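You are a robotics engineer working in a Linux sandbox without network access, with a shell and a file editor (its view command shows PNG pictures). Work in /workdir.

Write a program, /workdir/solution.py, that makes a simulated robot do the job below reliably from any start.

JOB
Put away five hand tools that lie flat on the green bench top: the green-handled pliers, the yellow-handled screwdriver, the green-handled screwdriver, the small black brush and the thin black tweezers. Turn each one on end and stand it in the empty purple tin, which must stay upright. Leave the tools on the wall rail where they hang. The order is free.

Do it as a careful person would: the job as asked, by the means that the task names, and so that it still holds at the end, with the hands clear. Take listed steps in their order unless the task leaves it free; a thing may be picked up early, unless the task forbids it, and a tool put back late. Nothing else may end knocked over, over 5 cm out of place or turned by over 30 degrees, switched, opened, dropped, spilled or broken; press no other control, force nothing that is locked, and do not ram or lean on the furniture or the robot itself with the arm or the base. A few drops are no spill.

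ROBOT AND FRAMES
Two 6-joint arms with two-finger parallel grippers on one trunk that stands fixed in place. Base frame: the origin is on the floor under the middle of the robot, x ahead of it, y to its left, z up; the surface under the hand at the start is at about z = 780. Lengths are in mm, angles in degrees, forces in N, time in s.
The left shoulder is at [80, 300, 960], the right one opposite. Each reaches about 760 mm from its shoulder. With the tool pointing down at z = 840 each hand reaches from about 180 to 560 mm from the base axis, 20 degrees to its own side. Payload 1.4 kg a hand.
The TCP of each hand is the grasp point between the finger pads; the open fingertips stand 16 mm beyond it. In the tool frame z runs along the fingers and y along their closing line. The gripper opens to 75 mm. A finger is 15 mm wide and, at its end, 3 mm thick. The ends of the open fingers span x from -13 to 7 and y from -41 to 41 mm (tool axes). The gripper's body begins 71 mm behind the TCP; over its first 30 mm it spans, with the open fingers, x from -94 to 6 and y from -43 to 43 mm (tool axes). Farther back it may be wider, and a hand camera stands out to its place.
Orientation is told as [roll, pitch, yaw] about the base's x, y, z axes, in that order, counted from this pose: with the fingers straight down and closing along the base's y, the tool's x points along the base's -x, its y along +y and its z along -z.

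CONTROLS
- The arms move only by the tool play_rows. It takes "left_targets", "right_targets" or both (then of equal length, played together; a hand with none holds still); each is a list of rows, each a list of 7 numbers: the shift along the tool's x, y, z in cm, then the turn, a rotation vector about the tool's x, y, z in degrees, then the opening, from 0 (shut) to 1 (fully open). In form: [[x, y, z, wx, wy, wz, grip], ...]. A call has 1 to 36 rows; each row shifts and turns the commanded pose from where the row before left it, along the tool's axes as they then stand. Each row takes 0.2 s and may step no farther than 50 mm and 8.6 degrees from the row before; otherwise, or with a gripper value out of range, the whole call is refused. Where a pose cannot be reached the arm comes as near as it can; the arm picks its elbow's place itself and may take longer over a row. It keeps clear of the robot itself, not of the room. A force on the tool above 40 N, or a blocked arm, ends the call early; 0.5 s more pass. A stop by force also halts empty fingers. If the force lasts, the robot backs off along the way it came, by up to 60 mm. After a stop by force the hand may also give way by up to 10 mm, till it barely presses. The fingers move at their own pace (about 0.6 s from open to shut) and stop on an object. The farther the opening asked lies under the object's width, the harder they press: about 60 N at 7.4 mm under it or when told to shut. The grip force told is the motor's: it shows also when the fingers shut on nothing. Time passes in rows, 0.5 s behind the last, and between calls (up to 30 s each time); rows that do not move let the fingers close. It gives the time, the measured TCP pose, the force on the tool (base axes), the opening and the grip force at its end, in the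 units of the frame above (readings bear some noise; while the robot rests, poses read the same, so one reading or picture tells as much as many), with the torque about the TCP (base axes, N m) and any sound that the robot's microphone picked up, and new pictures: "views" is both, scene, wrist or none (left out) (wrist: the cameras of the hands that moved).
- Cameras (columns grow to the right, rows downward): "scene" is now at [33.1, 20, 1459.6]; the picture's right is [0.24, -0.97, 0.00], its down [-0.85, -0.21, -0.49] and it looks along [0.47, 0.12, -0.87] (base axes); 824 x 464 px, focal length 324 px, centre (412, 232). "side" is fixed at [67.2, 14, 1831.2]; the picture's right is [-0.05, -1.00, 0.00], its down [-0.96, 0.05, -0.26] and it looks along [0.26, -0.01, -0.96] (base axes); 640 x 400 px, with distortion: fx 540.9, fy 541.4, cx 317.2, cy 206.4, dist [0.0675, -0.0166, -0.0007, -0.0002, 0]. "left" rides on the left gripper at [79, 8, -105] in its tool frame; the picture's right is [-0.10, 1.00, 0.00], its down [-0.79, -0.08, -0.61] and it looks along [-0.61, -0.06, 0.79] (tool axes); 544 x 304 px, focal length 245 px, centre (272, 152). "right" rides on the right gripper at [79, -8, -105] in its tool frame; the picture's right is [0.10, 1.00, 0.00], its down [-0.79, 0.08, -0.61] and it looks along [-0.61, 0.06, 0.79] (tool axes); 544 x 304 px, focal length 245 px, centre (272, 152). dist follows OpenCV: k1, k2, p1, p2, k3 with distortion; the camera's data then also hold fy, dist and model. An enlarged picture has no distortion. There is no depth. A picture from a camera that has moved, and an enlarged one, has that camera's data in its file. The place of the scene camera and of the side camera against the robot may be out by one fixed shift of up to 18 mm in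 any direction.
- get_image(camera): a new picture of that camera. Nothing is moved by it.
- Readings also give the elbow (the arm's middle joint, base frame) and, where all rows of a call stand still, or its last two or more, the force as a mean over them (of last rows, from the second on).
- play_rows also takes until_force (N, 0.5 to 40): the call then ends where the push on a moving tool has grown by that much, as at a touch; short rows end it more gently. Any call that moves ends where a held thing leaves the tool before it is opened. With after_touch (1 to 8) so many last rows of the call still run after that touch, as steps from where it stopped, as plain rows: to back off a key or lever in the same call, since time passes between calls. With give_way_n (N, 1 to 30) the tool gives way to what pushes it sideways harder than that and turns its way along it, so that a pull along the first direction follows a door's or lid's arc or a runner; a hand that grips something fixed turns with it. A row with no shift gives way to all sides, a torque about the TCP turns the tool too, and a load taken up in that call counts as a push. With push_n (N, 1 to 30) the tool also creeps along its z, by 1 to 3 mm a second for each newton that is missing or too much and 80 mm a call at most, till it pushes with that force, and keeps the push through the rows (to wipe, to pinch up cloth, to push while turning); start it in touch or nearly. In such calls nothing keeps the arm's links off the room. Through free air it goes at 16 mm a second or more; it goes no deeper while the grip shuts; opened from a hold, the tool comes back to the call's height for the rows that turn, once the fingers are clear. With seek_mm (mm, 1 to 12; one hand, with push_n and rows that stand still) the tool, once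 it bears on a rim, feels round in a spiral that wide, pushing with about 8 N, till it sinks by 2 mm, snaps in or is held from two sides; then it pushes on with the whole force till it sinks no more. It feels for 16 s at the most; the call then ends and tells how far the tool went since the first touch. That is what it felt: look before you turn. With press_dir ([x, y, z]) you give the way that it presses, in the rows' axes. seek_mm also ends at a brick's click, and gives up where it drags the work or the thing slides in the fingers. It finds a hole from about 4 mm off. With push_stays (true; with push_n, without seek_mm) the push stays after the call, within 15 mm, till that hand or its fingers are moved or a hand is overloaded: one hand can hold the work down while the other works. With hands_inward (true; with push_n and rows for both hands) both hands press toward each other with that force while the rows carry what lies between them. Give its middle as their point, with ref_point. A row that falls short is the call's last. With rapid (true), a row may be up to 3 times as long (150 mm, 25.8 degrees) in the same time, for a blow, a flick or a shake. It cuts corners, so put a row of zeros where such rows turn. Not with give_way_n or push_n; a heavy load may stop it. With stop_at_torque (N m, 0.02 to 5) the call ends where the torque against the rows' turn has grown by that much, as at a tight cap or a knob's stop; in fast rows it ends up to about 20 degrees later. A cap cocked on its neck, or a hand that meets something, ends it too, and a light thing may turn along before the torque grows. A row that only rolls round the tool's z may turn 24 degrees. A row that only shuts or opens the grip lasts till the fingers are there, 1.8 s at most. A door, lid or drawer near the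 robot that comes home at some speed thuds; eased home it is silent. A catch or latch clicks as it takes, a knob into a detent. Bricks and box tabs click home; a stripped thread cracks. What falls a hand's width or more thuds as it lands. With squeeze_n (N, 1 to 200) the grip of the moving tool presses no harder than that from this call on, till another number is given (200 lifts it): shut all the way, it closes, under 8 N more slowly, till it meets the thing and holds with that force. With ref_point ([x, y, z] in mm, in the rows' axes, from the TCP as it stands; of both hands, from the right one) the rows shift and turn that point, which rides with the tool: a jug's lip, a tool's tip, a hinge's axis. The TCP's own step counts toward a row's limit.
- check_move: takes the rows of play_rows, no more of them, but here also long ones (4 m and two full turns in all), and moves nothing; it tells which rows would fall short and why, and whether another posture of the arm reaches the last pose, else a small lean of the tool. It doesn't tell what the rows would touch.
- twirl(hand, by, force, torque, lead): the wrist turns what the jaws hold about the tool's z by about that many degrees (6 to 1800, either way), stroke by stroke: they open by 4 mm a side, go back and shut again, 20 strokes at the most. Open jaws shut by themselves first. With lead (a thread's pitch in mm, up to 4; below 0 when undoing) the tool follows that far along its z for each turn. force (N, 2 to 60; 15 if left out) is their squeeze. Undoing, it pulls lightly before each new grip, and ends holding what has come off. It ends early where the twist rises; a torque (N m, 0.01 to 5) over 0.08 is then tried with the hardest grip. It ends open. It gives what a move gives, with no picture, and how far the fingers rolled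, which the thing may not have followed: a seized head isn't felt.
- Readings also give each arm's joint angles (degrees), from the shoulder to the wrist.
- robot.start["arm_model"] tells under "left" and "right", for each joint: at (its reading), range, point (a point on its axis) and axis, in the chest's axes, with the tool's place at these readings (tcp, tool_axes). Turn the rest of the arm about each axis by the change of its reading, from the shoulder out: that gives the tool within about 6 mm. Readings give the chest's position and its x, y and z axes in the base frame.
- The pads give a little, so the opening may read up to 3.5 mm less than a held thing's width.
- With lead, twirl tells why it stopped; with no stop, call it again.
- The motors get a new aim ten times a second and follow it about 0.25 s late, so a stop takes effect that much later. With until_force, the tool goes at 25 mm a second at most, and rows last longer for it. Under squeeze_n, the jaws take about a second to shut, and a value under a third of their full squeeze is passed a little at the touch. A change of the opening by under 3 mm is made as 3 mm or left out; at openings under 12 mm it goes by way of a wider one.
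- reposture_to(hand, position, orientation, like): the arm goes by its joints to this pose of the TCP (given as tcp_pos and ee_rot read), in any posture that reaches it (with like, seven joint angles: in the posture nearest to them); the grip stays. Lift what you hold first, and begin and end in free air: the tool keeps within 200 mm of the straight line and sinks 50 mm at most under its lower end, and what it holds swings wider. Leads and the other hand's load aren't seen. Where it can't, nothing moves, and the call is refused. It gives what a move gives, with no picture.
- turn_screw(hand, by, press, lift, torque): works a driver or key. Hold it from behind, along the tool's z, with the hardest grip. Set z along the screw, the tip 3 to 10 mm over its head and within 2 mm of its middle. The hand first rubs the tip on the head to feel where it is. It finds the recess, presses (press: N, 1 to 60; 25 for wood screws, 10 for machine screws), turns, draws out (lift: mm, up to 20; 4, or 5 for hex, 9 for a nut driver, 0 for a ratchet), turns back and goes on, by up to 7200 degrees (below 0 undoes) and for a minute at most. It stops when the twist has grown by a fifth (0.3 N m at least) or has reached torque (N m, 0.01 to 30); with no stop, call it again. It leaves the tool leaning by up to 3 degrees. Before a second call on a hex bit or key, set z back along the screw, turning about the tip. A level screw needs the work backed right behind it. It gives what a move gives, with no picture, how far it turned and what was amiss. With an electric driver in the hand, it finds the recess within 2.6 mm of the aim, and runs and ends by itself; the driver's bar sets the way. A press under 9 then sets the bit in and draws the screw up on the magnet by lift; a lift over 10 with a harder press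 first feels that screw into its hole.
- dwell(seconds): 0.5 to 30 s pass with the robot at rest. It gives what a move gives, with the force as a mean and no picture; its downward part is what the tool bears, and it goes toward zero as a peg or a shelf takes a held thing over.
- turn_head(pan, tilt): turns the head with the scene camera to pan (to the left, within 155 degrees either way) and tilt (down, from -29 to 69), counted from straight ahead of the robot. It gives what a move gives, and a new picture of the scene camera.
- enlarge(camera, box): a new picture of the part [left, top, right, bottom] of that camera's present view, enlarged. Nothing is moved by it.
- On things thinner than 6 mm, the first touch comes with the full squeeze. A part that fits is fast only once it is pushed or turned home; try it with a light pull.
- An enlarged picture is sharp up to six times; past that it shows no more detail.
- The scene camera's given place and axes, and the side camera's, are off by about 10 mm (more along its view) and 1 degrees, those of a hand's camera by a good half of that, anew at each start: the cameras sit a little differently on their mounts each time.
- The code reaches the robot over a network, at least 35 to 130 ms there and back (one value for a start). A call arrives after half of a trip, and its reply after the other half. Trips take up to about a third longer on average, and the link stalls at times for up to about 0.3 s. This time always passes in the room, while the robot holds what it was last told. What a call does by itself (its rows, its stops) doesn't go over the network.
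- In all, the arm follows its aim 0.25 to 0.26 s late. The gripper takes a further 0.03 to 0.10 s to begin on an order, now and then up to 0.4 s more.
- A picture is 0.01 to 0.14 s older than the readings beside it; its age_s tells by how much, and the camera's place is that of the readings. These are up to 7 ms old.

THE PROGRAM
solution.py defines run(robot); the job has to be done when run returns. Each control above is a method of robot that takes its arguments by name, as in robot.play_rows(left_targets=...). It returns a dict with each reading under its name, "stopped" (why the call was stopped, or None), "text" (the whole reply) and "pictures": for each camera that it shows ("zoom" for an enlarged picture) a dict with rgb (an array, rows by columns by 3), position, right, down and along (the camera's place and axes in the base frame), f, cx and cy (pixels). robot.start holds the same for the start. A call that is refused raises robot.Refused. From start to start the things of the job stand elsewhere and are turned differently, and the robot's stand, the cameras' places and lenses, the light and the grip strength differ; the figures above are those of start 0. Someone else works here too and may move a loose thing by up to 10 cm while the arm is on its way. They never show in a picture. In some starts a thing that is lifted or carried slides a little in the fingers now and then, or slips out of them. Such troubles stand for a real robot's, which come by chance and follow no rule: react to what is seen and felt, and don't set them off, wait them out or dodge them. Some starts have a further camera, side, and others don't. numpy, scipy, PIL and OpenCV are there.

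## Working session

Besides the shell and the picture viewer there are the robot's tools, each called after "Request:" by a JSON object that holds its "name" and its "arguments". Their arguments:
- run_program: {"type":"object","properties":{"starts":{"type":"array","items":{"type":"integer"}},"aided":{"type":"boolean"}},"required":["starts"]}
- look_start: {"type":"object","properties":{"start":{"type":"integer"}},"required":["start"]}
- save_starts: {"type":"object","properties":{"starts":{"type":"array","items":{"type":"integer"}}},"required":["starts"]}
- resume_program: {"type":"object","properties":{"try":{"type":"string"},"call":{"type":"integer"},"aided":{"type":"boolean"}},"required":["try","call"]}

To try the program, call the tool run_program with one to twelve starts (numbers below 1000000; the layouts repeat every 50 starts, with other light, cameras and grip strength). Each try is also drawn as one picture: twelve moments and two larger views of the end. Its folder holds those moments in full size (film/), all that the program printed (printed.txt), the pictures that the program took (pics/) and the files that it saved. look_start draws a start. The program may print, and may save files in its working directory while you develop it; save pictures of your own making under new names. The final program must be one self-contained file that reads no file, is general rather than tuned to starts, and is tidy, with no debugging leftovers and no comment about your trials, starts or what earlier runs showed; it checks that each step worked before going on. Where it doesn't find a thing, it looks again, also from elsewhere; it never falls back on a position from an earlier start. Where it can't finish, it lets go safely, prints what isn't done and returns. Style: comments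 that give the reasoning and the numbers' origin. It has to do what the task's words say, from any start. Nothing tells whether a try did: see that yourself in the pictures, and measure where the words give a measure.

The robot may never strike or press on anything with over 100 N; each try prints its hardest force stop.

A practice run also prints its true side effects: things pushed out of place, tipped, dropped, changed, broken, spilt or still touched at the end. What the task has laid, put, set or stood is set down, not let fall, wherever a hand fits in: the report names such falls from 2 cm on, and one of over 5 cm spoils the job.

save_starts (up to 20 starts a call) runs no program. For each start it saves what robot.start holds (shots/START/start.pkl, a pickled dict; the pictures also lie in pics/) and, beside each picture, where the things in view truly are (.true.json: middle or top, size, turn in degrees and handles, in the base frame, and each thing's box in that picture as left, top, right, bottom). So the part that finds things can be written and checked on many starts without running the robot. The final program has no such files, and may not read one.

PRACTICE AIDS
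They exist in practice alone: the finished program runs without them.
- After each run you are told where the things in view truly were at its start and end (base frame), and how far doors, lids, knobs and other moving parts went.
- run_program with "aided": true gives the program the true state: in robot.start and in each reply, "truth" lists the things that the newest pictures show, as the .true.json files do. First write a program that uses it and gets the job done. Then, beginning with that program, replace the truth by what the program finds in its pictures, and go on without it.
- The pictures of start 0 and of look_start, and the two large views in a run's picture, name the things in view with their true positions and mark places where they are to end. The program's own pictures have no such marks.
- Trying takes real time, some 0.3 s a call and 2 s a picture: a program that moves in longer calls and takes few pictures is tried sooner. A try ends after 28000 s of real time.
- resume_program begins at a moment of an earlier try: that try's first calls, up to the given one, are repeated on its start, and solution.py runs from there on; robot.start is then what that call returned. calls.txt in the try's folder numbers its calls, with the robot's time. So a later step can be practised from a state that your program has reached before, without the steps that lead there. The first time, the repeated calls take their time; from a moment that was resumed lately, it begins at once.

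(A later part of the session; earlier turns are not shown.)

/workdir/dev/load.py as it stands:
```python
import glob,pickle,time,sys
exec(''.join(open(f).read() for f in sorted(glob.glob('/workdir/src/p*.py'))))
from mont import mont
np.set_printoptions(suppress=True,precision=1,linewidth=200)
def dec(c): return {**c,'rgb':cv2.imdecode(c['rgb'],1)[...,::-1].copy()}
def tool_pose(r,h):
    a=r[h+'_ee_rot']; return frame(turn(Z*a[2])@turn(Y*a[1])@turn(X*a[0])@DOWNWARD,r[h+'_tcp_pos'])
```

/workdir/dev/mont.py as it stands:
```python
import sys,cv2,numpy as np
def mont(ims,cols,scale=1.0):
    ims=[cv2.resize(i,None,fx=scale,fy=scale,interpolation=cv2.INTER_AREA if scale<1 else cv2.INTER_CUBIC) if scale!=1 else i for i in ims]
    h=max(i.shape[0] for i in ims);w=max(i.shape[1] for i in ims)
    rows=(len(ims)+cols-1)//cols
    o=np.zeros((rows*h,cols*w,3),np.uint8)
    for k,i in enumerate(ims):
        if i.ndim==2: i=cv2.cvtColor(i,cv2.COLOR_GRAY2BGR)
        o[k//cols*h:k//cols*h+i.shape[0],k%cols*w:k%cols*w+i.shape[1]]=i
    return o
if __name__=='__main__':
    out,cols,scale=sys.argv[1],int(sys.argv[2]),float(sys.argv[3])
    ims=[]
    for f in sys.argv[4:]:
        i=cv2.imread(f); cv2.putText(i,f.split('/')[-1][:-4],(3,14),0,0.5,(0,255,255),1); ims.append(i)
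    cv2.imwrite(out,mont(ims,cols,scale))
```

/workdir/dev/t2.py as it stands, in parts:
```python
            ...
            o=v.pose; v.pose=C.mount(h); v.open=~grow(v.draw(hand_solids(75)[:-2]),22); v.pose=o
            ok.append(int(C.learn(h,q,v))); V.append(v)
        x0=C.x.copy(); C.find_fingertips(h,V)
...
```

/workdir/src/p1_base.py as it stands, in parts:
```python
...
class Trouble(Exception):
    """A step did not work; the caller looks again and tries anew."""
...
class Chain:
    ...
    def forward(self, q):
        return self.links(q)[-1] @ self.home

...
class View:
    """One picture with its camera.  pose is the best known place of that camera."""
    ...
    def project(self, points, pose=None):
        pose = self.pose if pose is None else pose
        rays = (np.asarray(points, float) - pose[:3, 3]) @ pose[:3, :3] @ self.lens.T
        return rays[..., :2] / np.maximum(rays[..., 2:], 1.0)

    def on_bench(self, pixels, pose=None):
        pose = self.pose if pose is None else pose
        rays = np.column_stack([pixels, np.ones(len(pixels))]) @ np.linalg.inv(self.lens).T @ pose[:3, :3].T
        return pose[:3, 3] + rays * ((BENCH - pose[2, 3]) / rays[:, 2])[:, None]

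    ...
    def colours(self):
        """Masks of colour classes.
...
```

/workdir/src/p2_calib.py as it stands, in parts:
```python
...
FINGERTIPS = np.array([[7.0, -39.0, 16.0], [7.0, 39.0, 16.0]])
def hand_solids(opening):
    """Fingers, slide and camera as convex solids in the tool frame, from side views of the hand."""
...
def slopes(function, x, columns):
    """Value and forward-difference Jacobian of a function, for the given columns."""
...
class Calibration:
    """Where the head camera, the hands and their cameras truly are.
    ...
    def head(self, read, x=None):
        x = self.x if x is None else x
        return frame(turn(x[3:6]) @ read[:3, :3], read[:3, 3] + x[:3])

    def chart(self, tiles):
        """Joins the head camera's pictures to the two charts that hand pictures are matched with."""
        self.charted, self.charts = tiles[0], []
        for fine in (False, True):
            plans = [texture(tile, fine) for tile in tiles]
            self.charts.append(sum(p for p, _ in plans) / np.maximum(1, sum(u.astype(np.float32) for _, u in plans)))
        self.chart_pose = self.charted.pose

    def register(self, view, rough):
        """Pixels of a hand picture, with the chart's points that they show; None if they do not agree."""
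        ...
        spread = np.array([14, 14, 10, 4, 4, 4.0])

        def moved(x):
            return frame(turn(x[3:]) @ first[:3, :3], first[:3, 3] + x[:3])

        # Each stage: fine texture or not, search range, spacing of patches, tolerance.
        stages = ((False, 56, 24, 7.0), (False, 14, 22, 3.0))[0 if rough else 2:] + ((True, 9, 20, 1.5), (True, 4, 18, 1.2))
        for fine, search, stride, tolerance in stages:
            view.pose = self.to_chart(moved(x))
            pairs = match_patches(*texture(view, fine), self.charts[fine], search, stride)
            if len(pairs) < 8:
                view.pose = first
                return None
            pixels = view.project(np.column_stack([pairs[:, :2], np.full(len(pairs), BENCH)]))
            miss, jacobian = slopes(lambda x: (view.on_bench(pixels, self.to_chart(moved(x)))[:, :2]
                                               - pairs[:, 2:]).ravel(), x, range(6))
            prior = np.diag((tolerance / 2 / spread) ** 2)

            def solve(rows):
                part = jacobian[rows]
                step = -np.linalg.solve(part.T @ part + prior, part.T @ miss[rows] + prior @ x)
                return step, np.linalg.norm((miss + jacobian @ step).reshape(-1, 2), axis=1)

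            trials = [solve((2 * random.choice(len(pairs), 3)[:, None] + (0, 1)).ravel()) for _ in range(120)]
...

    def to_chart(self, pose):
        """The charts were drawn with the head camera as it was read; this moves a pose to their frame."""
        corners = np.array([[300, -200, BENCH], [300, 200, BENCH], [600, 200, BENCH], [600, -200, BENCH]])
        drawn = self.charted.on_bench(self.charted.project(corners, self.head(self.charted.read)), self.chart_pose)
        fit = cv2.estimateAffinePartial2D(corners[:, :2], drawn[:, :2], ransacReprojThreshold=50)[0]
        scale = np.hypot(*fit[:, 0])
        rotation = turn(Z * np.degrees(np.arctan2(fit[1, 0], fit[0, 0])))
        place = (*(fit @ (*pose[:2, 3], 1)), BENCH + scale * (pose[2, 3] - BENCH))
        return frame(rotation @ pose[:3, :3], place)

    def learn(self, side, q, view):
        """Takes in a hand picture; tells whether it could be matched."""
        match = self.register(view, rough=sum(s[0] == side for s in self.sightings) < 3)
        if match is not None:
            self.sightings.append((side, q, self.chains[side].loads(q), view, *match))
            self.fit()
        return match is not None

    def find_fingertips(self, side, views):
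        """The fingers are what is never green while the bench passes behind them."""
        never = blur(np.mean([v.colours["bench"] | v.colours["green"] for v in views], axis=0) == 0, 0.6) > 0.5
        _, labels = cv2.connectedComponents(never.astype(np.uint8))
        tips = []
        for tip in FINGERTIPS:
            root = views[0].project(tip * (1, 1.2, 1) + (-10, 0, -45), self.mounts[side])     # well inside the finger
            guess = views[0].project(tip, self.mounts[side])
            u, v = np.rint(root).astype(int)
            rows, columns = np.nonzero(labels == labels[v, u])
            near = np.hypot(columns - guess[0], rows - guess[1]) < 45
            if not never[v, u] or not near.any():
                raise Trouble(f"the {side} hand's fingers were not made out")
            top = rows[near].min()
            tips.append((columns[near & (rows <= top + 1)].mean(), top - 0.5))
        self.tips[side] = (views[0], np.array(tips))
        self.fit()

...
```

```bash
cd /workdir; python3 - <<'E'
s=open('src/p2_calib.py').read()
a=s.index("    def to_chart(self, pose):"); b=s.index("    def learn(")
s=s[:a]+s[b:]
s=s.replace("view.pose = self.to_chart(moved(x))","view.pose = moved(x)")
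s=s.replace("""slopes(lambda x: (view.on_bench(pixels, self.to_chart(moved(x)))[:, :2]
                                               - pairs[:, 2:]).ravel(), x, range(6))""","""slopes(lambda x: (view.on_bench(pixels, moved(x))[:, :2] - pairs[:, 2:]).ravel(), x, range(6))""")
s=s.replace("""        self.charted, self.charts = tiles[0], []
""","""        self.charted, self.charts = tiles[0], []
        for tile in tiles:
            tile.pose = self.head(tile.read)
""")
s=s.replace("""    def learn(self, side, q, view):
        \"\"\"Takes in a hand picture; tells whether it could be matched.\"\"\"
        match = self.register(view, rough=sum(s[0] == side for s in self.sightings) < 3)""","""    def learn(self, side, q, view, rough):
        \"\"\"Takes in a hand picture; tells whether it could be matched.\"\"\"
        match = self.register(view, rough)""")
open('src/p2_calib.py','w').write(s)
t=open('dev/t2.py').read().replace("C.learn(h,q,v)","C.learn(h,q,v,True)")
open('dev/t2.py','w').write(t)
E
cd dev; time timeout 550 python3 t2.py 0 4 5 7 8 15
```

```text
== start 0 chart 0.2s
left [1, 1, 1, 1, 1, 1] 2.6s tips [206.  124.5 343.3 113.5] before [203.8 119.4 342.  105.9] mount [-1.7  1.4  1.3  0.1  0.2 -0.3]
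right [1, 1, 1, 1, 1, 1] 2.9s tips [207.5 114.5 340.8 126.5] before [207.1 111.2 340.3 120.8] mount [-1.6 -2.4 -1.6 -1.5  0.  -0.2]
head [-10.8   6.  -12.8   0.2  -0.2  -1.1]
tin [428.5 -73.6] [-12.5  -3.6] 0.0s
tweezers [ 462.3 -417.   330. ] 0.81 [ -74.7 -638. ] 0.8s
brush [283.8 -50.2  93. ] 0.85 [-11.2  -2.2] 1.4s
pliers [ 365.  -236.5  269.8] 0.77 [-27.    0.5] 1.5s
green-handled screwdriver [ 314.8 -254.   269.2] 0.81 [-15.2   0. ] 1.6s
yellow-handled screwdriver [338.2 -75.5 268.8] 0.86 [-11.8  -1.5] 1.6s
== start 4 chart 0.2s
left [1, 0, 0, 1, 1, 1] 2.8s tips [204.5 129.5 332.5 119.5] before [207.5 124.  331.8 114.4] mount [ 2.1  0.6 -7.8  0.  -0.2 -0.5]Traceback (most recent call last):
  File "/workdir/dev/t2.py", line 16, in <module>
    x0=C.x.copy(); C.find_fingertips(h,V)
                   ~~~~~~~~~~~~~~~~~^^^^^
  File "<string>", line 422, in find_fingertips
load.Trouble: the right hand's fingers were not made out

real	0m18.909s
user	0m19.351s
sys	0m0.152s
```

```bash
cd /workdir/dev; cat fit1.py | head -70; python3 - <<'E'
from load import *
log=pickle.load(open('../runs/005_start0/log.pkl','rb'))
for n,kw,r in log:
    if n=='enlarge':
        for th in r['truth'][:40]: 
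            if any(k in th['name'] for k in('tin','pliers','driver','brush','tweez')): print(th)
        print()
        last=r
E
```

```text
exec(open('reg.py').read().split("if __name__")[0])
np.set_printoptions(suppress=True,linewidth=200,precision=2)
out,st,sp,sR=pickle.load(open('/tmp/reg.pkl','rb'))
out=[o for o in out if o[9]>0.5*o[10] and o[9]>80]
K={h:Kin(st,h) for h in('left','right')}
def torque(K,q):
    p,R,P,A=K.fk(q,True)
    pts=[((P[1]+P[2])/2,1.3,1),((P[2]+P[3])/2,1.0,2),((P[3]+P[4])/2,.45,3),((P[4]+P[5])/2,.35,4),(p+R@[-40,0,-90],.75,5)]
    return np.array([sum(A[i]@np.cross(c-P[i],[0,0,-9.81*m]) for c,m,k in pts if k>=i) for i in range(6)])/1000
T=[torque(K[o[0]],o[1]) for o in out]
print(np.array(T)[::6])
def model(x,o,t,use):
    a=x[6:].reshape(2,-1)[int(o[0]=='right')]
    q=o[1]+a[:6]+use[0]*a[12:18]*t+use[1]*a[18:24]*np.tanh(t/0.05)
    p,R=K[o[0]].fk(q); p0,R0_=K[o[0]].fk(o[1]); p=p+o[2]-p0
    cp=o[3].T@(o[4]-o[2])+a[6:9]; cR=o[3].T@o[5]@rv(a[9:12])
    return p,R,p+R@cp,R@cR
def reso(x,o,t,use,d=np.zeros(6)):
    p,R,cp,cR=model(x,o,t,use); cp=p+d[:3]+rv(d[3:])@(cp-p); cR=rv(d[3:])@cR
    k=slice(None,None,3)
    ray=(np.c_[o[8][k],np.full(len(o[8][k]),780)]-sp)@rv(x[3:6]).T; s=sp+x[:3]; W=s+ray*((780-s[2])/ray[:,2])[:,None]
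    u=(W-cp)@cR@o[6].T
    return (u[:,:2]/u[:,2:]-o[7][k]).ravel()
sig=np.r_[[12]*3,[1]*3,np.tile(np.r_[[2]*6,[5]*3,[.7]*3,[.3,.3,.3,1,1,1],[.5]*6],2)]
for use in((0,0),(1,0),(1,1)):
    s=least_squares(lambda x:np.r_[np.concatenate([reso(x,o,t,use) for o,t in zip(out,T)]),x/sig*2],np.zeros(len(sig)),x_scale=sig,max_nfev=12)
    x=s.x; print(use,'rms px',np.sqrt(np.mean(s.fun[:-len(sig)]**2)),'scene',x[:6]); print(x[6:].reshape(2,-1))
    D=np.array([least_squares(lambda d:reso(x,o,t,use,d),np.zeros(6)).x for o,t in zip(out,T)])
    print('per view rest: rms',np.sqrt((D**2).mean(0)),'max',np.abs(D).max(0))
for o,t,d in list(zip(out,T,D))[::3]:
    p,R,_,_=model(x,o,t,use); print(o[0],o[1].round(),p-o[2],lg(R@o[3].T),d)
{'name': 'flat pliers', 'centre': [392.0, -237.0, 785.0], 'size': [41.0, 11.0, 150.0], 'yaw': -180.0, 'tilt': 90, 'foot_top_z': [780.0, 791.0]}
{'name': 'tool tin', 'centre': [441.0, -70.0, 837.0], 'size': [80.0, 80.0, 115.0], 'yaw': -137.0, 'tilt': 0, 'foot_top_z': [780.0, 895.0]}
{'name': 'anti-static brush', 'centre': [295.0, -48.0, 786.0], 'size': [140.0, 22.0, 12.0], 'yaw': 94.0, 'tilt': 0, 'foot_top_z': [779.0, 792.0]}
{'name': 'cross-head screwdriver', 'centre': [350.0, -74.0, 789.0], 'size': [18.0, 18.0, 161.0], 'yaw': -180.0, 'tilt': 90, 'foot_top_z': [780.0, 798.0]}
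{'name': 'cross-head screwdriver', 'centre': [330.0, -254.0, 789.0], 'size': [18.0, 18.0, 161.0], 'yaw': -180.0, 'tilt': 90, 'foot_top_z': [780.0, 798.0]}
{'name': 'tweezers', 'centre': [537.0, 221.0, 784.0], 'size': [120.0, 6.0, 8.0], 'yaw': -45.0, 'tilt': 0, 'foot_top_z': [780.0, 788.0]}
{'name': 'spare driver chuck', 'centre': [261.0, -545.0, 808.0], 'moves': 'turns', 'axis': [-1.0, 0.06, 0.0], 'pivot': [270.0, -545.0, 808.0], 'now': -0.0, 'shut_open': [0.0, 360.0]}
{'name': 'spare driver trigger', 'centre': [335.0, -596.0, 808.0], 'handles': [[329.0, -596.0, 808.0]], 'moves': 'slides', 'axis': [1.0, -0.06, 0.0], 'now': -0.0, 'shut_open': [0.0, 6.0]}
{'name': 'spare cordless driver', 'centre': [348.0, -606.0, 808.0], 'size': [147.0, 56.0, 168.0], 'yaw': 177.0, 'tilt': 90, 'foot_top_z': [780.0, 836.0]}
{'name': 'spare driver direction slider', 'centre': [395.0, -521.0, 808.0], 'handles': [[395.0, -518.0, 808.0]], 'moves': 'slides', 'axis': [-1.0, 0.06, 0.0], 'now': 0.0, 'shut_open': [0.0, 14.0]}

{'name': 'flat pliers', 'centre': [392.0, -237.0, 785.0], 'size': [41.0, 11.0, 150.0], 'yaw': -180.0, 'tilt': 90, 'foot_top_z': [780.0, 791.0]}
{'name': 'tool tin', 'centre': [441.0, -70.0, 837.0], 'size': [80.0, 80.0, 115.0], 'yaw': -137.0, 'tilt': 0, 'foot_top_z': [780.0, 895.0]}
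{'name': 'anti-static brush', 'centre': [295.0, -48.0, 786.0], 'size': [140.0, 22.0, 12.0], 'yaw': 94.0, 'tilt': 0, 'foot_top_z': [779.0, 792.0]}
{'name': 'cross-head screwdriver', 'centre': [350.0, -74.0, 789.0], 'size': [18.0, 18.0, 161.0], 'yaw': -180.0, 'tilt': 90, 'foot_top_z': [780.0, 798.0]}
{'name': 'cross-head screwdriver', 'centre': [330.0, -254.0, 789.0], 'size': [18.0, 18.0, 161.0], 'yaw': -180.0, 'tilt': 90, 'foot_top_z': [780.0, 798.0]}
{'name': 'tweezers', 'centre': [537.0, 221.0, 784.0], 'size': [120.0, 6.0, 8.0], 'yaw': -45.0, 'tilt': 0, 'foot_top_z': [780.0, 788.0]}
{'name': 'spare driver chuck', 'centre': [261.0, -545.0, 808.0], 'moves': 'turns', 'axis': [-1.0, 0.06, 0.0], 'pivot': [270.0, -545.0, 808.0], 'now': -0.0, 'shut_open': [0.0, 360.0]}
{'name': 'spare driver trigger', 'centre': [335.0, -596.0, 808.0], 'handles': [[329.0, -596.0, 808.0]], 'moves': 'slides', 'axis': [1.0, -0.06, 0.0], 'now': -0.0, 'shut_open': [0.0, 6.0]}
{'name': 'spare cordless driver', 'centre': [348.0, -606.0, 808.0], 'size': [147.0, 56.0, 168.0], 'yaw': 177.0, 'tilt': 90, 'foot_top_z': [780.0, 836.0]}
{'name': 'spare driver direction slider', 'centre': [395.0, -521.0, 808.0], 'handles': [[395.0, -518.0, 808.0]], 'moves': 'slides', 'axis': [-1.0, 0.06, 0.0], 'now': 0.0, 'shut_open': [0.0, 14.0]}

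{'name': 'flat pliers', 'centre': [392.0, -237.0, 785.0], 'size': [41.0, 11.0, 150.0], 'yaw': -180.0, 'tilt': 90, 'foot_top_z': [780.0, 791.0]}
{'name': 'tool tin', 'centre': [441.0, -70.0, 837.0], 'size': [80.0, 80.0, 115.0], 'yaw': -137.0, 'tilt': 0, 'foot_top_z': [780.0, 895.0]}
{'name': 'anti-static brush', 'centre': [295.0, -48.0, 786.0], 'size': [140.0, 22.0, 12.0], 'yaw': 94.0, 'tilt': 0, 'foot_top_z': [779.0, 792.0]}
{'name': 'cross-head screwdriver', 'centre': [350.0, -74.0, 789.0], 'size': [18.0, 18.0, 161.0], 'yaw': -180.0, 'tilt': 90, 'foot_top_z': [780.0, 798.0]}
{'name': 'cross-head screwdriver', 'centre': [330.0, -254.0, 789.0], 'size': [18.0, 18.0, 161.0], 'yaw': -180.0, 'tilt': 90, 'foot_top_z': [780.0, 798.0]}
{'name': 'tweezers', 'centre': [537.0, 221.0, 784.0], 'size': [120.0, 6.0, 8.0], 'yaw': -45.0, 'tilt': 0, 'foot_top_z': [780.0, 788.0]}
{'name': 'spare driver chuck', 'centre': [261.0, -545.0, 808.0], 'moves': 'turns', 'axis': [-1.0, 0.06, 0.0], 'pivot': [270.0, -545.0, 808.0], 'now': -0.0, 'shut_open': [0.0, 360.0]}
{'name': 'spare driver trigger', 'centre': [335.0, -596.0, 808.0], 'handles': [[329.0, -596.0, 808.0]], 'moves': 'slides', 'axis': [1.0, -0.06, 0.0], 'now': -0.0, 'shut_open': [0.0, 6.0]}
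{'name': 'spare cordless driver', 'centre': [348.0, -606.0, 808.0], 'size': [147.0, 56.0, 168.0], 'yaw': 177.0, 'tilt': 90, 'foot_top_z': [780.0, 836.0]}
{'name': 'spare driver direction slider', 'centre': [395.0, -521.0, 808.0], 'handles': [[395.0, -518.0, 808.0]], 'moves': 'slides', 'axis': [-1.0, 0.06, 0.0], 'now': 0.0, 'shut_open': [0.0, 14.0]}

{'name': 'flat pliers', 'centre': [392.0, -237.0, 785.0], 'size': [41.0, 11.0, 150.0], 'yaw': -180.0, 'tilt': 90, 'foot_top_z': [780.0, 791.0]}
{'name': 'tool tin', 'centre': [441.0, -70.0, 837.0], 'size': [80.0, 80.0, 115.0], 'yaw': -137.0, 'tilt': 0, 'foot_top_z': [780.0, 895.0]}
{'name': 'anti-static brush', 'centre': [295.0, -48.0, 786.0], 'size': [140.0, 22.0, 12.0], 'yaw': 94.0, 'tilt': 0, 'foot_top_z': [779.0, 792.0]}
{'name': 'cross-head screwdriver', 'centre': [350.0, -74.0, 789.0], 'size': [18.0, 18.0, 161.0], 'yaw': -180.0, 'tilt': 90, 'foot_top_z': [780.0, 798.0]}
{'name': 'cross-head screwdriver', 'centre': [330.0, -254.0, 789.0], 'size': [18.0, 18.0, 161.0], 'yaw': -180.0, 'tilt': 90, 'foot_top_z': [780.0, 798.0]}
{'name': 'tweezers', 'centre': [537.0, 221.0, 784.0], 'size': [120.0, 6.0, 8.0], 'yaw': -45.0, 'tilt': 0, 'foot_top_z': [780.0, 788.0]}
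{'name': 'spare driver chuck', 'centre': [261.0, -545.0, 808.0], 'moves': 'turns', 'axis': [-1.0, 0.06, 0.0], 'pivot': [270.0, -545.0, 808.0], 'now': -0.0, 'shut_open': [0.0, 360.0]}
{'name': 'spare driver trigger', 'centre': [335.0, -596.0, 808.0], 'handles': [[329.0, -596.0, 808.0]], 'moves': 'slides', 'axis': [1.0, -0.06, 0.0], 'now': -0.0, 'shut_open': [0.0, 6.0]}
{'name': 'spare cordless driver', 'centre': [348.0, -606.0, 808.0], 'size': [147.0, 56.0, 168.0], 'yaw': 177.0, 'tilt': 90, 'foot_top_z': [780.0, 836.0]}
{'name': 'spare driver direction slider', 'centre': [395.0, -521.0, 808.0], 'handles': [[395.0, -518.0, 808.0]], 'moves': 'slides', 'axis': [-1.0, 0.06, 0.0], 'now': 0.0, 'shut_open': [0.0, 14.0]}

{'name': 'flat pliers', 'centre': [392.0, -237.0, 785.0], 'size': [41.0, 11.0, 150.0], 'yaw': -180.0, 'tilt': 90, 'foot_top_z': [780.0, 791.0]}
{'name': 'tool tin', 'centre': [441.0, -70.0, 837.0], 'size': [80.0, 80.0, 115.0], 'yaw': -137.0, 'tilt': 0, 'foot_top_z': [780.0, 895.0]}
{'name': 'anti-static brush', 'centre': [295.0, -48.0, 786.0], 'size': [140.0, 22.0, 12.0], 'yaw': 94.0, 'tilt': 0, 'foot_top_z': [779.0, 792.0]}
{'name': 'cross-head screwdriver', 'centre': [350.0, -74.0, 789.0], 'size': [18.0, 18.0, 161.0], 'yaw': -180.0, 'tilt': 90, 'foot_top_z': [780.0, 798.0]}
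{'name': 'cross-head screwdriver', 'centre': [330.0, -254.0, 789.0], 'size': [18.0, 18.0, 161.0], 'yaw': -180.0, 'tilt': 90, 'foot_top_z': [780.0, 798.0]}
{'name': 'tweezers', 'centre': [537.0, 221.0, 784.0], 'size': [120.0, 6.0, 8.0], 'yaw': -45.0, 'tilt': 0, 'foot_top_z': [780.0, 788.0]}
{'name': 'spare driver chuck', 'centre': [261.0, -545.0, 808.0], 'moves': 'turns', 'axis': [-1.0, 0.06, 0.0], 'pivot': [270.0, -545.0, 808.0], 'now': -0.0, 'shut_open': [0.0, 360.0]}
{'name': 'spare driver trigger', 'centre': [335.0, -596.0, 808.0], 'handles': [[329.0, -596.0, 808.0]], 'moves': 'slides', 'axis': [1.0, -0.06, 0.0], 'now': -0.0, 'shut_open': [0.0, 6.0]}
{'name': 'spare cordless driver', 'centre': [348.0, -606.0, 808.0], 'size': [147.0, 56.0, 168.0], 'yaw': 177.0, 'tilt': 90, 'foot_top_z': [780.0, 836.0]}
{'name': 'spare driver direction slider', 'centre': [395.0, -521.0, 808.0], 'handles': [[395.0, -518.0, 808.0]], 'moves': 'slides', 'axis': [-1.0, 0.06, 0.0], 'now': 0.0, 'shut_open': [0.0, 14.0]}
```

```bash
cd /workdir/dev; cat > t3.py <<'E'
from load import *
ims=[]
for s in map(int,sys.argv[1:]):
    log=pickle.load(open(f'../runs/005_start{s}/log.pkl','rb')); st=log[0][2]
    C=Calibration(st)
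    for h in('left','right'):
        V=[View(dec(r['pictures'][h])) for n,kw,r in [l for l in log if l[0]=='play_rows' and h in l[2]['pictures']][:6]]
        r=[l for l in log if l[0]=='play_rows' and h in l[2]['pictures']][0][2]
        M=np.linalg.inv(C.chains[h].forward(np.array(r[h+'_joint angles'])[C.chains[h].real]))@V[0].read
        im=V[3].rgb[...,::-1].copy()
        V[0].pose=M
        for c in hand_solids(75)[:-2]: cv2.polylines(im,[cv2.convexHull(np.rint(V[0].project(c)).astype(np.int32))],True,(0,0,255))
        nv=(255*np.mean([v.colours["bench"] | v.colours["green"] for v in V], axis=0)).astype(np.uint8)
        ims+=[im,cv2.cvtColor(nv,cv2.COLOR_GRAY2BGR)]
cv2.imwrite('../v/a.png',mont(ims,4))
E
python3 t3.py 0 4 5; ls ../runs/005_start0/pics | head
```

```text
000_left.json
000_left.png
000_right.json
000_right.png
000_scene.json
000_scene.png
000_side.json
000_side.png
006_scene.json
006_scene.png
```

View /workdir/v/a.png

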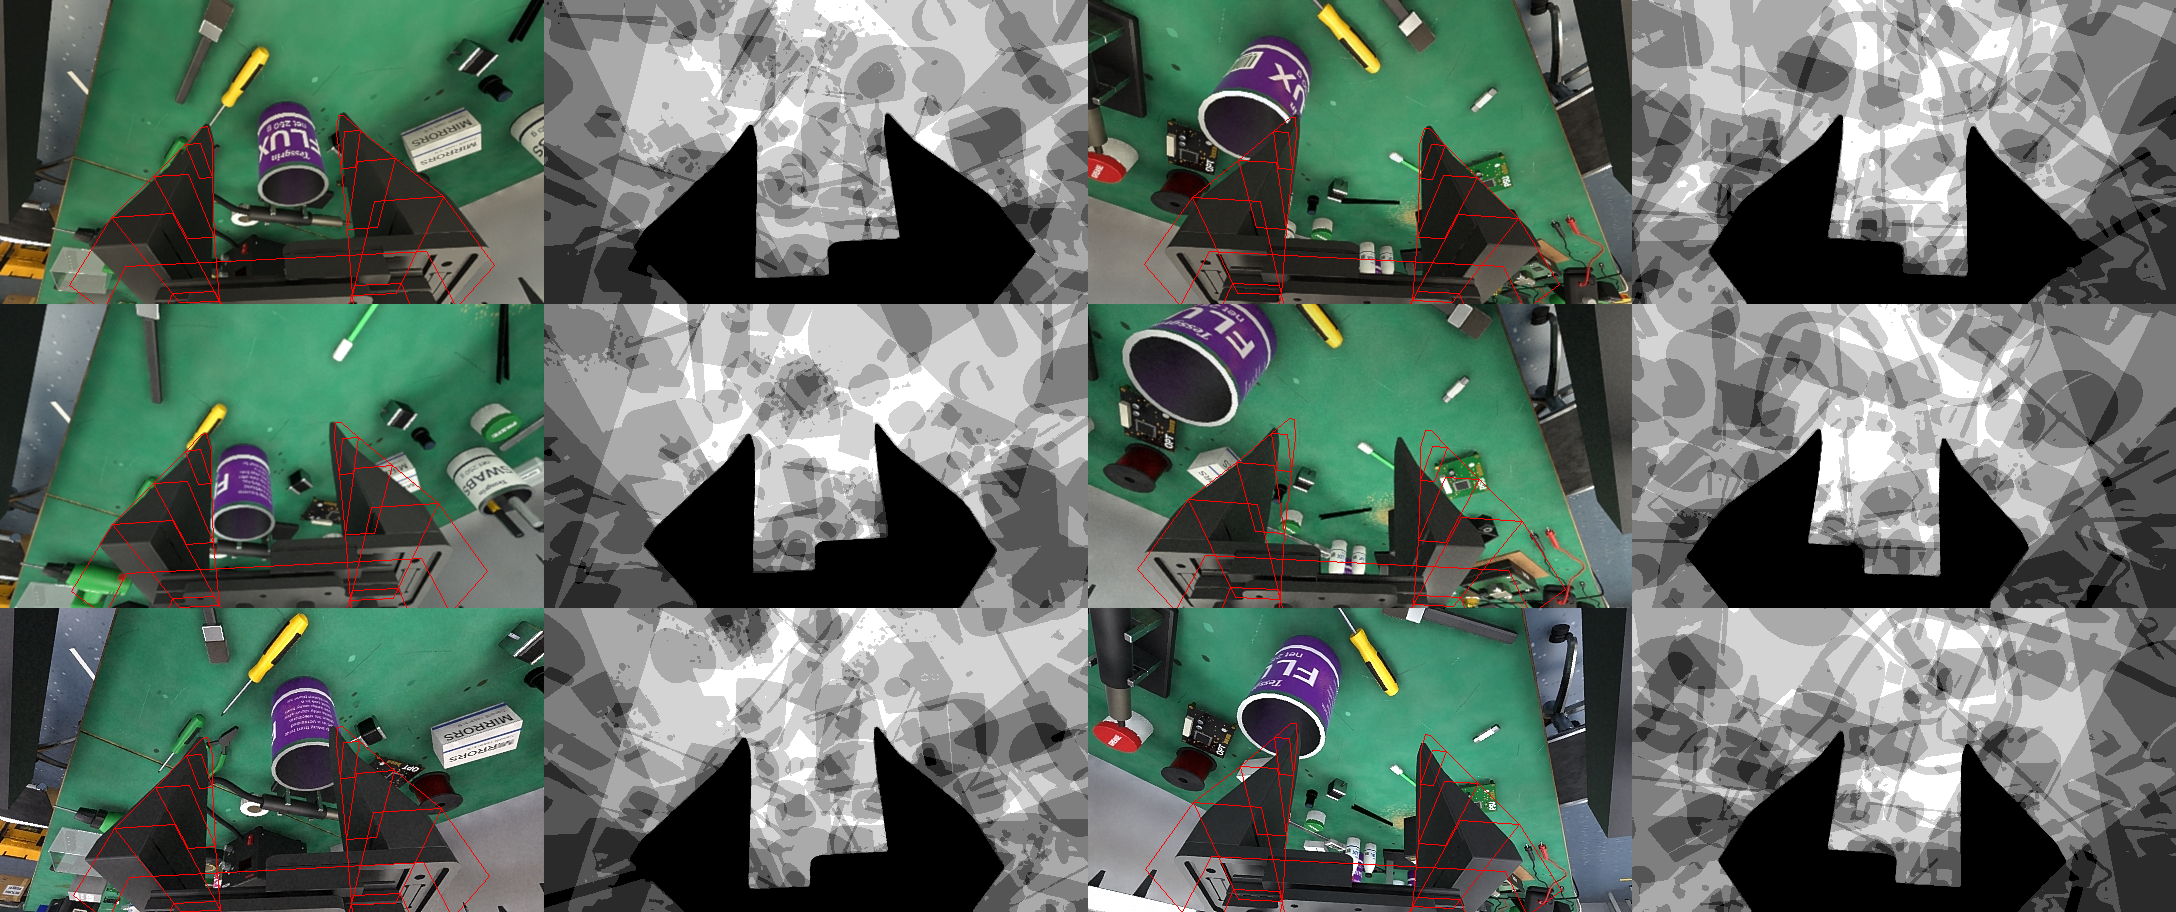

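```bash
cd /workdir; python3 - <<'E'
s=open('src/p2_calib.py').read()
a=s.index("        _, labels = cv2.connectedComponents(never"); b=s.index("            top = rows[near].min()")
s=s[:a]+"""        _, labels, sizes, _ = cv2.connectedComponentsWithStats(never.astype(np.uint8))
        rows, columns = np.nonzero(labels == 1 + sizes[1:, cv2.CC_STAT_AREA].argmax())
        tips = []
        for guess in views[0].project(FINGERTIPS, self.mounts[side]):
            near = np.hypot(columns - guess[0], rows - guess[1]) < 55
            if not near.any():
                raise Trouble(f"the {side} hand's fingers were not made out")
"""+s[b:]
open('src/p2_calib.py','w').write(s)
E
cd dev; time timeout 550 python3 t2.py 0 4 5 7 8 15
```

```text
== start 0 chart 0.3s
left [1, 1, 1, 1, 1, 1] 3.3s tips [206.  124.5 343.3 113.5] before [203.8 119.4 342.  105.9] mount [-1.7  1.4  1.3  0.1  0.2 -0.3]
right [1, 1, 1, 1, 1, 1] 3.6s tips [207.5 114.5 340.8 126.5] before [207.1 111.2 340.3 120.8] mount [-1.6 -2.4 -1.6 -1.5  0.  -0.2]
head [-10.8   6.  -12.8   0.2  -0.2  -1.1]
tin [428.5 -73.6] [-12.5  -3.6] 0.1s
tweezers [ 462.3 -417.   330. ] 0.81 [ -74.7 -638. ] 1.0s
brush [283.8 -50.2  93. ] 0.85 [-11.2  -2.2] 1.7s
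pliers [ 365.  -236.5  269.8] 0.77 [-27.    0.5] 1.7s
green-handled screwdriver [ 314.8 -254.   269.2] 0.81 [-15.2   0. ] 1.8s
yellow-handled screwdriver [338.2 -75.5 268.8] 0.86 [-11.8  -1.5] 1.9s
== start 4 chart 0.2s
left [1, 0, 0, 1, 1, 1] 2.9s tips [204.5 129.5 332.5 119.5] before [207.5 124.  331.8 114.4] mount [ 2.1  0.6 -7.8  0.  -0.2 -0.5]
right [1, 1, 1, 1, 0, 1] 3.1s tips [186.  125.5 311.5 134.5] before [185.3 117.9 314.5 128.9] mount [ 12.5  -5.5 -12.6  -0.5   0.5   0.6]
head [-13.1  -7.4   3.4  -0.8   0.1   2.1]
tin [ 417.2 -112. ] [-15.8   6. ] 0.1s
tweezers [555.8 231.7 342.3] 0.80 [-17.2   9.7] 1.0s
brush [232.2 -23.3 117. ] 0.85 [-18.8   3.7] 1.7s
pliers [ 365.5 -280.5  271.4] 0.77 [-26.5   6.5] 1.7s
green-handled screwdriver [ 316.2 -299.2  271. ] 0.71 [-13.8   4.8] 1.9s
yellow-handled screwdriver [ 333.  -118.5  270.6] 0.73 [-17.    5.5] 1.9s
== start 5 chart 0.2s
left [1, 1, 1, 1, 1, 1] 3.3s tips [199.2 129.5 332.4 118.5] before [200.3 123.3 333.4 113.6] mount [ 5.  -1.4 -1.5 -0.7 -0.5 -0.1]
right [1, 1, 1, 1, 1, 1] 3.8s tips [208.2 123.5 335.  135.5] before [210.5 117.3 337.5 132. ] mount [ 1.4 -5.8 -8.4 -0.6 -0.3 -0.7]
head [  2.8   0.4 -12.    0.1   0.1   0.9]
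tin [431.5 -24.9] [ 6.5 -0.9] 0.1s
tweezers [ 490.2 -366.8  331.8] 0.81 [ -57.8 -692.8] 1.1s
brush [267.8  10.2 313.2] 0.86 [ 5.8 -1.8] 1.7s
pliers [ 386.5 -186.   271.2] 0.77 [-5.5  1. ] 1.7s
green-handled screwdriver [ 336.2 -204.2  270.8] 0.83 [ 6.2 -0.2] 1.8s
yellow-handled screwdriver [354.8 -25.5 270.8] 0.85 [ 4.8 -1.5] 1.8s
== start 7 chart 0.2s
left [1, 1, 1, 1, 1, 1] 3.0s tips [205.5 134.5 341.8 125.5] before [203.5 128.  341.8 119.6] mount [-1.4 -5.3  0.6 -0.2  0.3 -1.1]
right [1, 1, 0, 1, 0, 1] 3.2s tips [213.8 124.5 345.  136.5] before [216.8 117.5 346.3 130.8] mount [-6.3 -5.1 -2.6 -0.1  0.9 -0.5]
head [ -3.6  -4.3 -17.2  -0.5  -0.4   0.1]
tin [560.9  40.8] [-12.1   1.8] 0.0s
tweezers [ 572.1 -412.2  332.9] 0.81 [ -96.9 -678.2] 1.0s
brush [342.6 -57.9  40.5] 0.70 [-11.4   0.1] 1.6s
pliers [ 468.8 -233.8  271.3] 0.73 [-23.2   3.2] 1.8s
green-handled screwdriver [ 419.2 -251.5  270.7] 0.69 [-10.8   2.5] 1.8s
yellow-handled screwdriver [438.  -71.8 270. ] 0.71 [-12.    2.2] 1.8s
== start 8 chart 0.3s
left [1, 1, 1, 1, 1, 1] 3.5s tips [209.2 135.5 343.  124.5] before [208.1 128.6 342.2 119.5] mount [-2.1 -2.2 -1.6  0.6 -0.3 -0.2]
right [1, 1, 0, 1, 1, 1] 3.4s tips [204.5 114.5 349.4 126.5] before [207.7 108.7 351.  120.5] mount [-2.4 -2.9  8.6 -0.8 -0.2  0.2]
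head [ -6.5   3.8 -11.8  -0.    0.4  -0.2]
tin [584.   41.5] [-4.   3.5] 0.1s
tweezers [ 529.9 -410.   332. ] 0.82 [ -28.1 -674. ] 1.0s
brush [462.  -53.2  90.3] 0.78 [-3.   3.8] 1.7s
pliers [ 427.2 -230.   270.5] 0.76 [-14.8   7. ] 1.7s
green-handled screwdriver [ 377.8 -248.8  270.3] 0.79 [-2.2  5.2] 1.8s
yellow-handled screwdriver [397.  -70.  270.4] 0.75 [-3.  4.] 1.9s
== start 15 chart 0.2s
left [1, 1, 0, 1, 0, 1] 2.7s tips [205.5 129.5 344.5 117.5] before [203.  120.8 344.3 108.2] mount [-1.6 -3.2  2.5 -0.5 -0.3  0.2]
right [0, 1, 0, 1, 1, 1] 2.9s tips [199.2 122.5 330.  132.5] before [202.6 115.2 332.2 128.1] mount [ 5.1 -3.8 -4.6 -0.2 -0.5  0.3]
head [ 14.5  -3.6 -11.5  -0.2  -0.2   2.4]
tin [539.6  10.8] [-4.4 15.8] 0.0s
tweezers [ 592.9 -346.4  334.5] 0.83 [ -23.1 -629.4] 0.9s
brush [399.6 116.4  24.8] 0.75 [-6.4 10.4] 1.4s
pliers [ 481.8 -169.5  272.5] 0.73 [-10.2  17.5] 1.5s
green-handled screwdriver [ 510.4 -233.   282.8] 0.64 [ 80.4 -29. ] 1.6s
yellow-handled screwdriver [447.8 -10.5 272.4] 0.73 [-2.2 13.5] 1.7s
real	1m28.810s
user	1m27.991s
sys	0m0.689s
```

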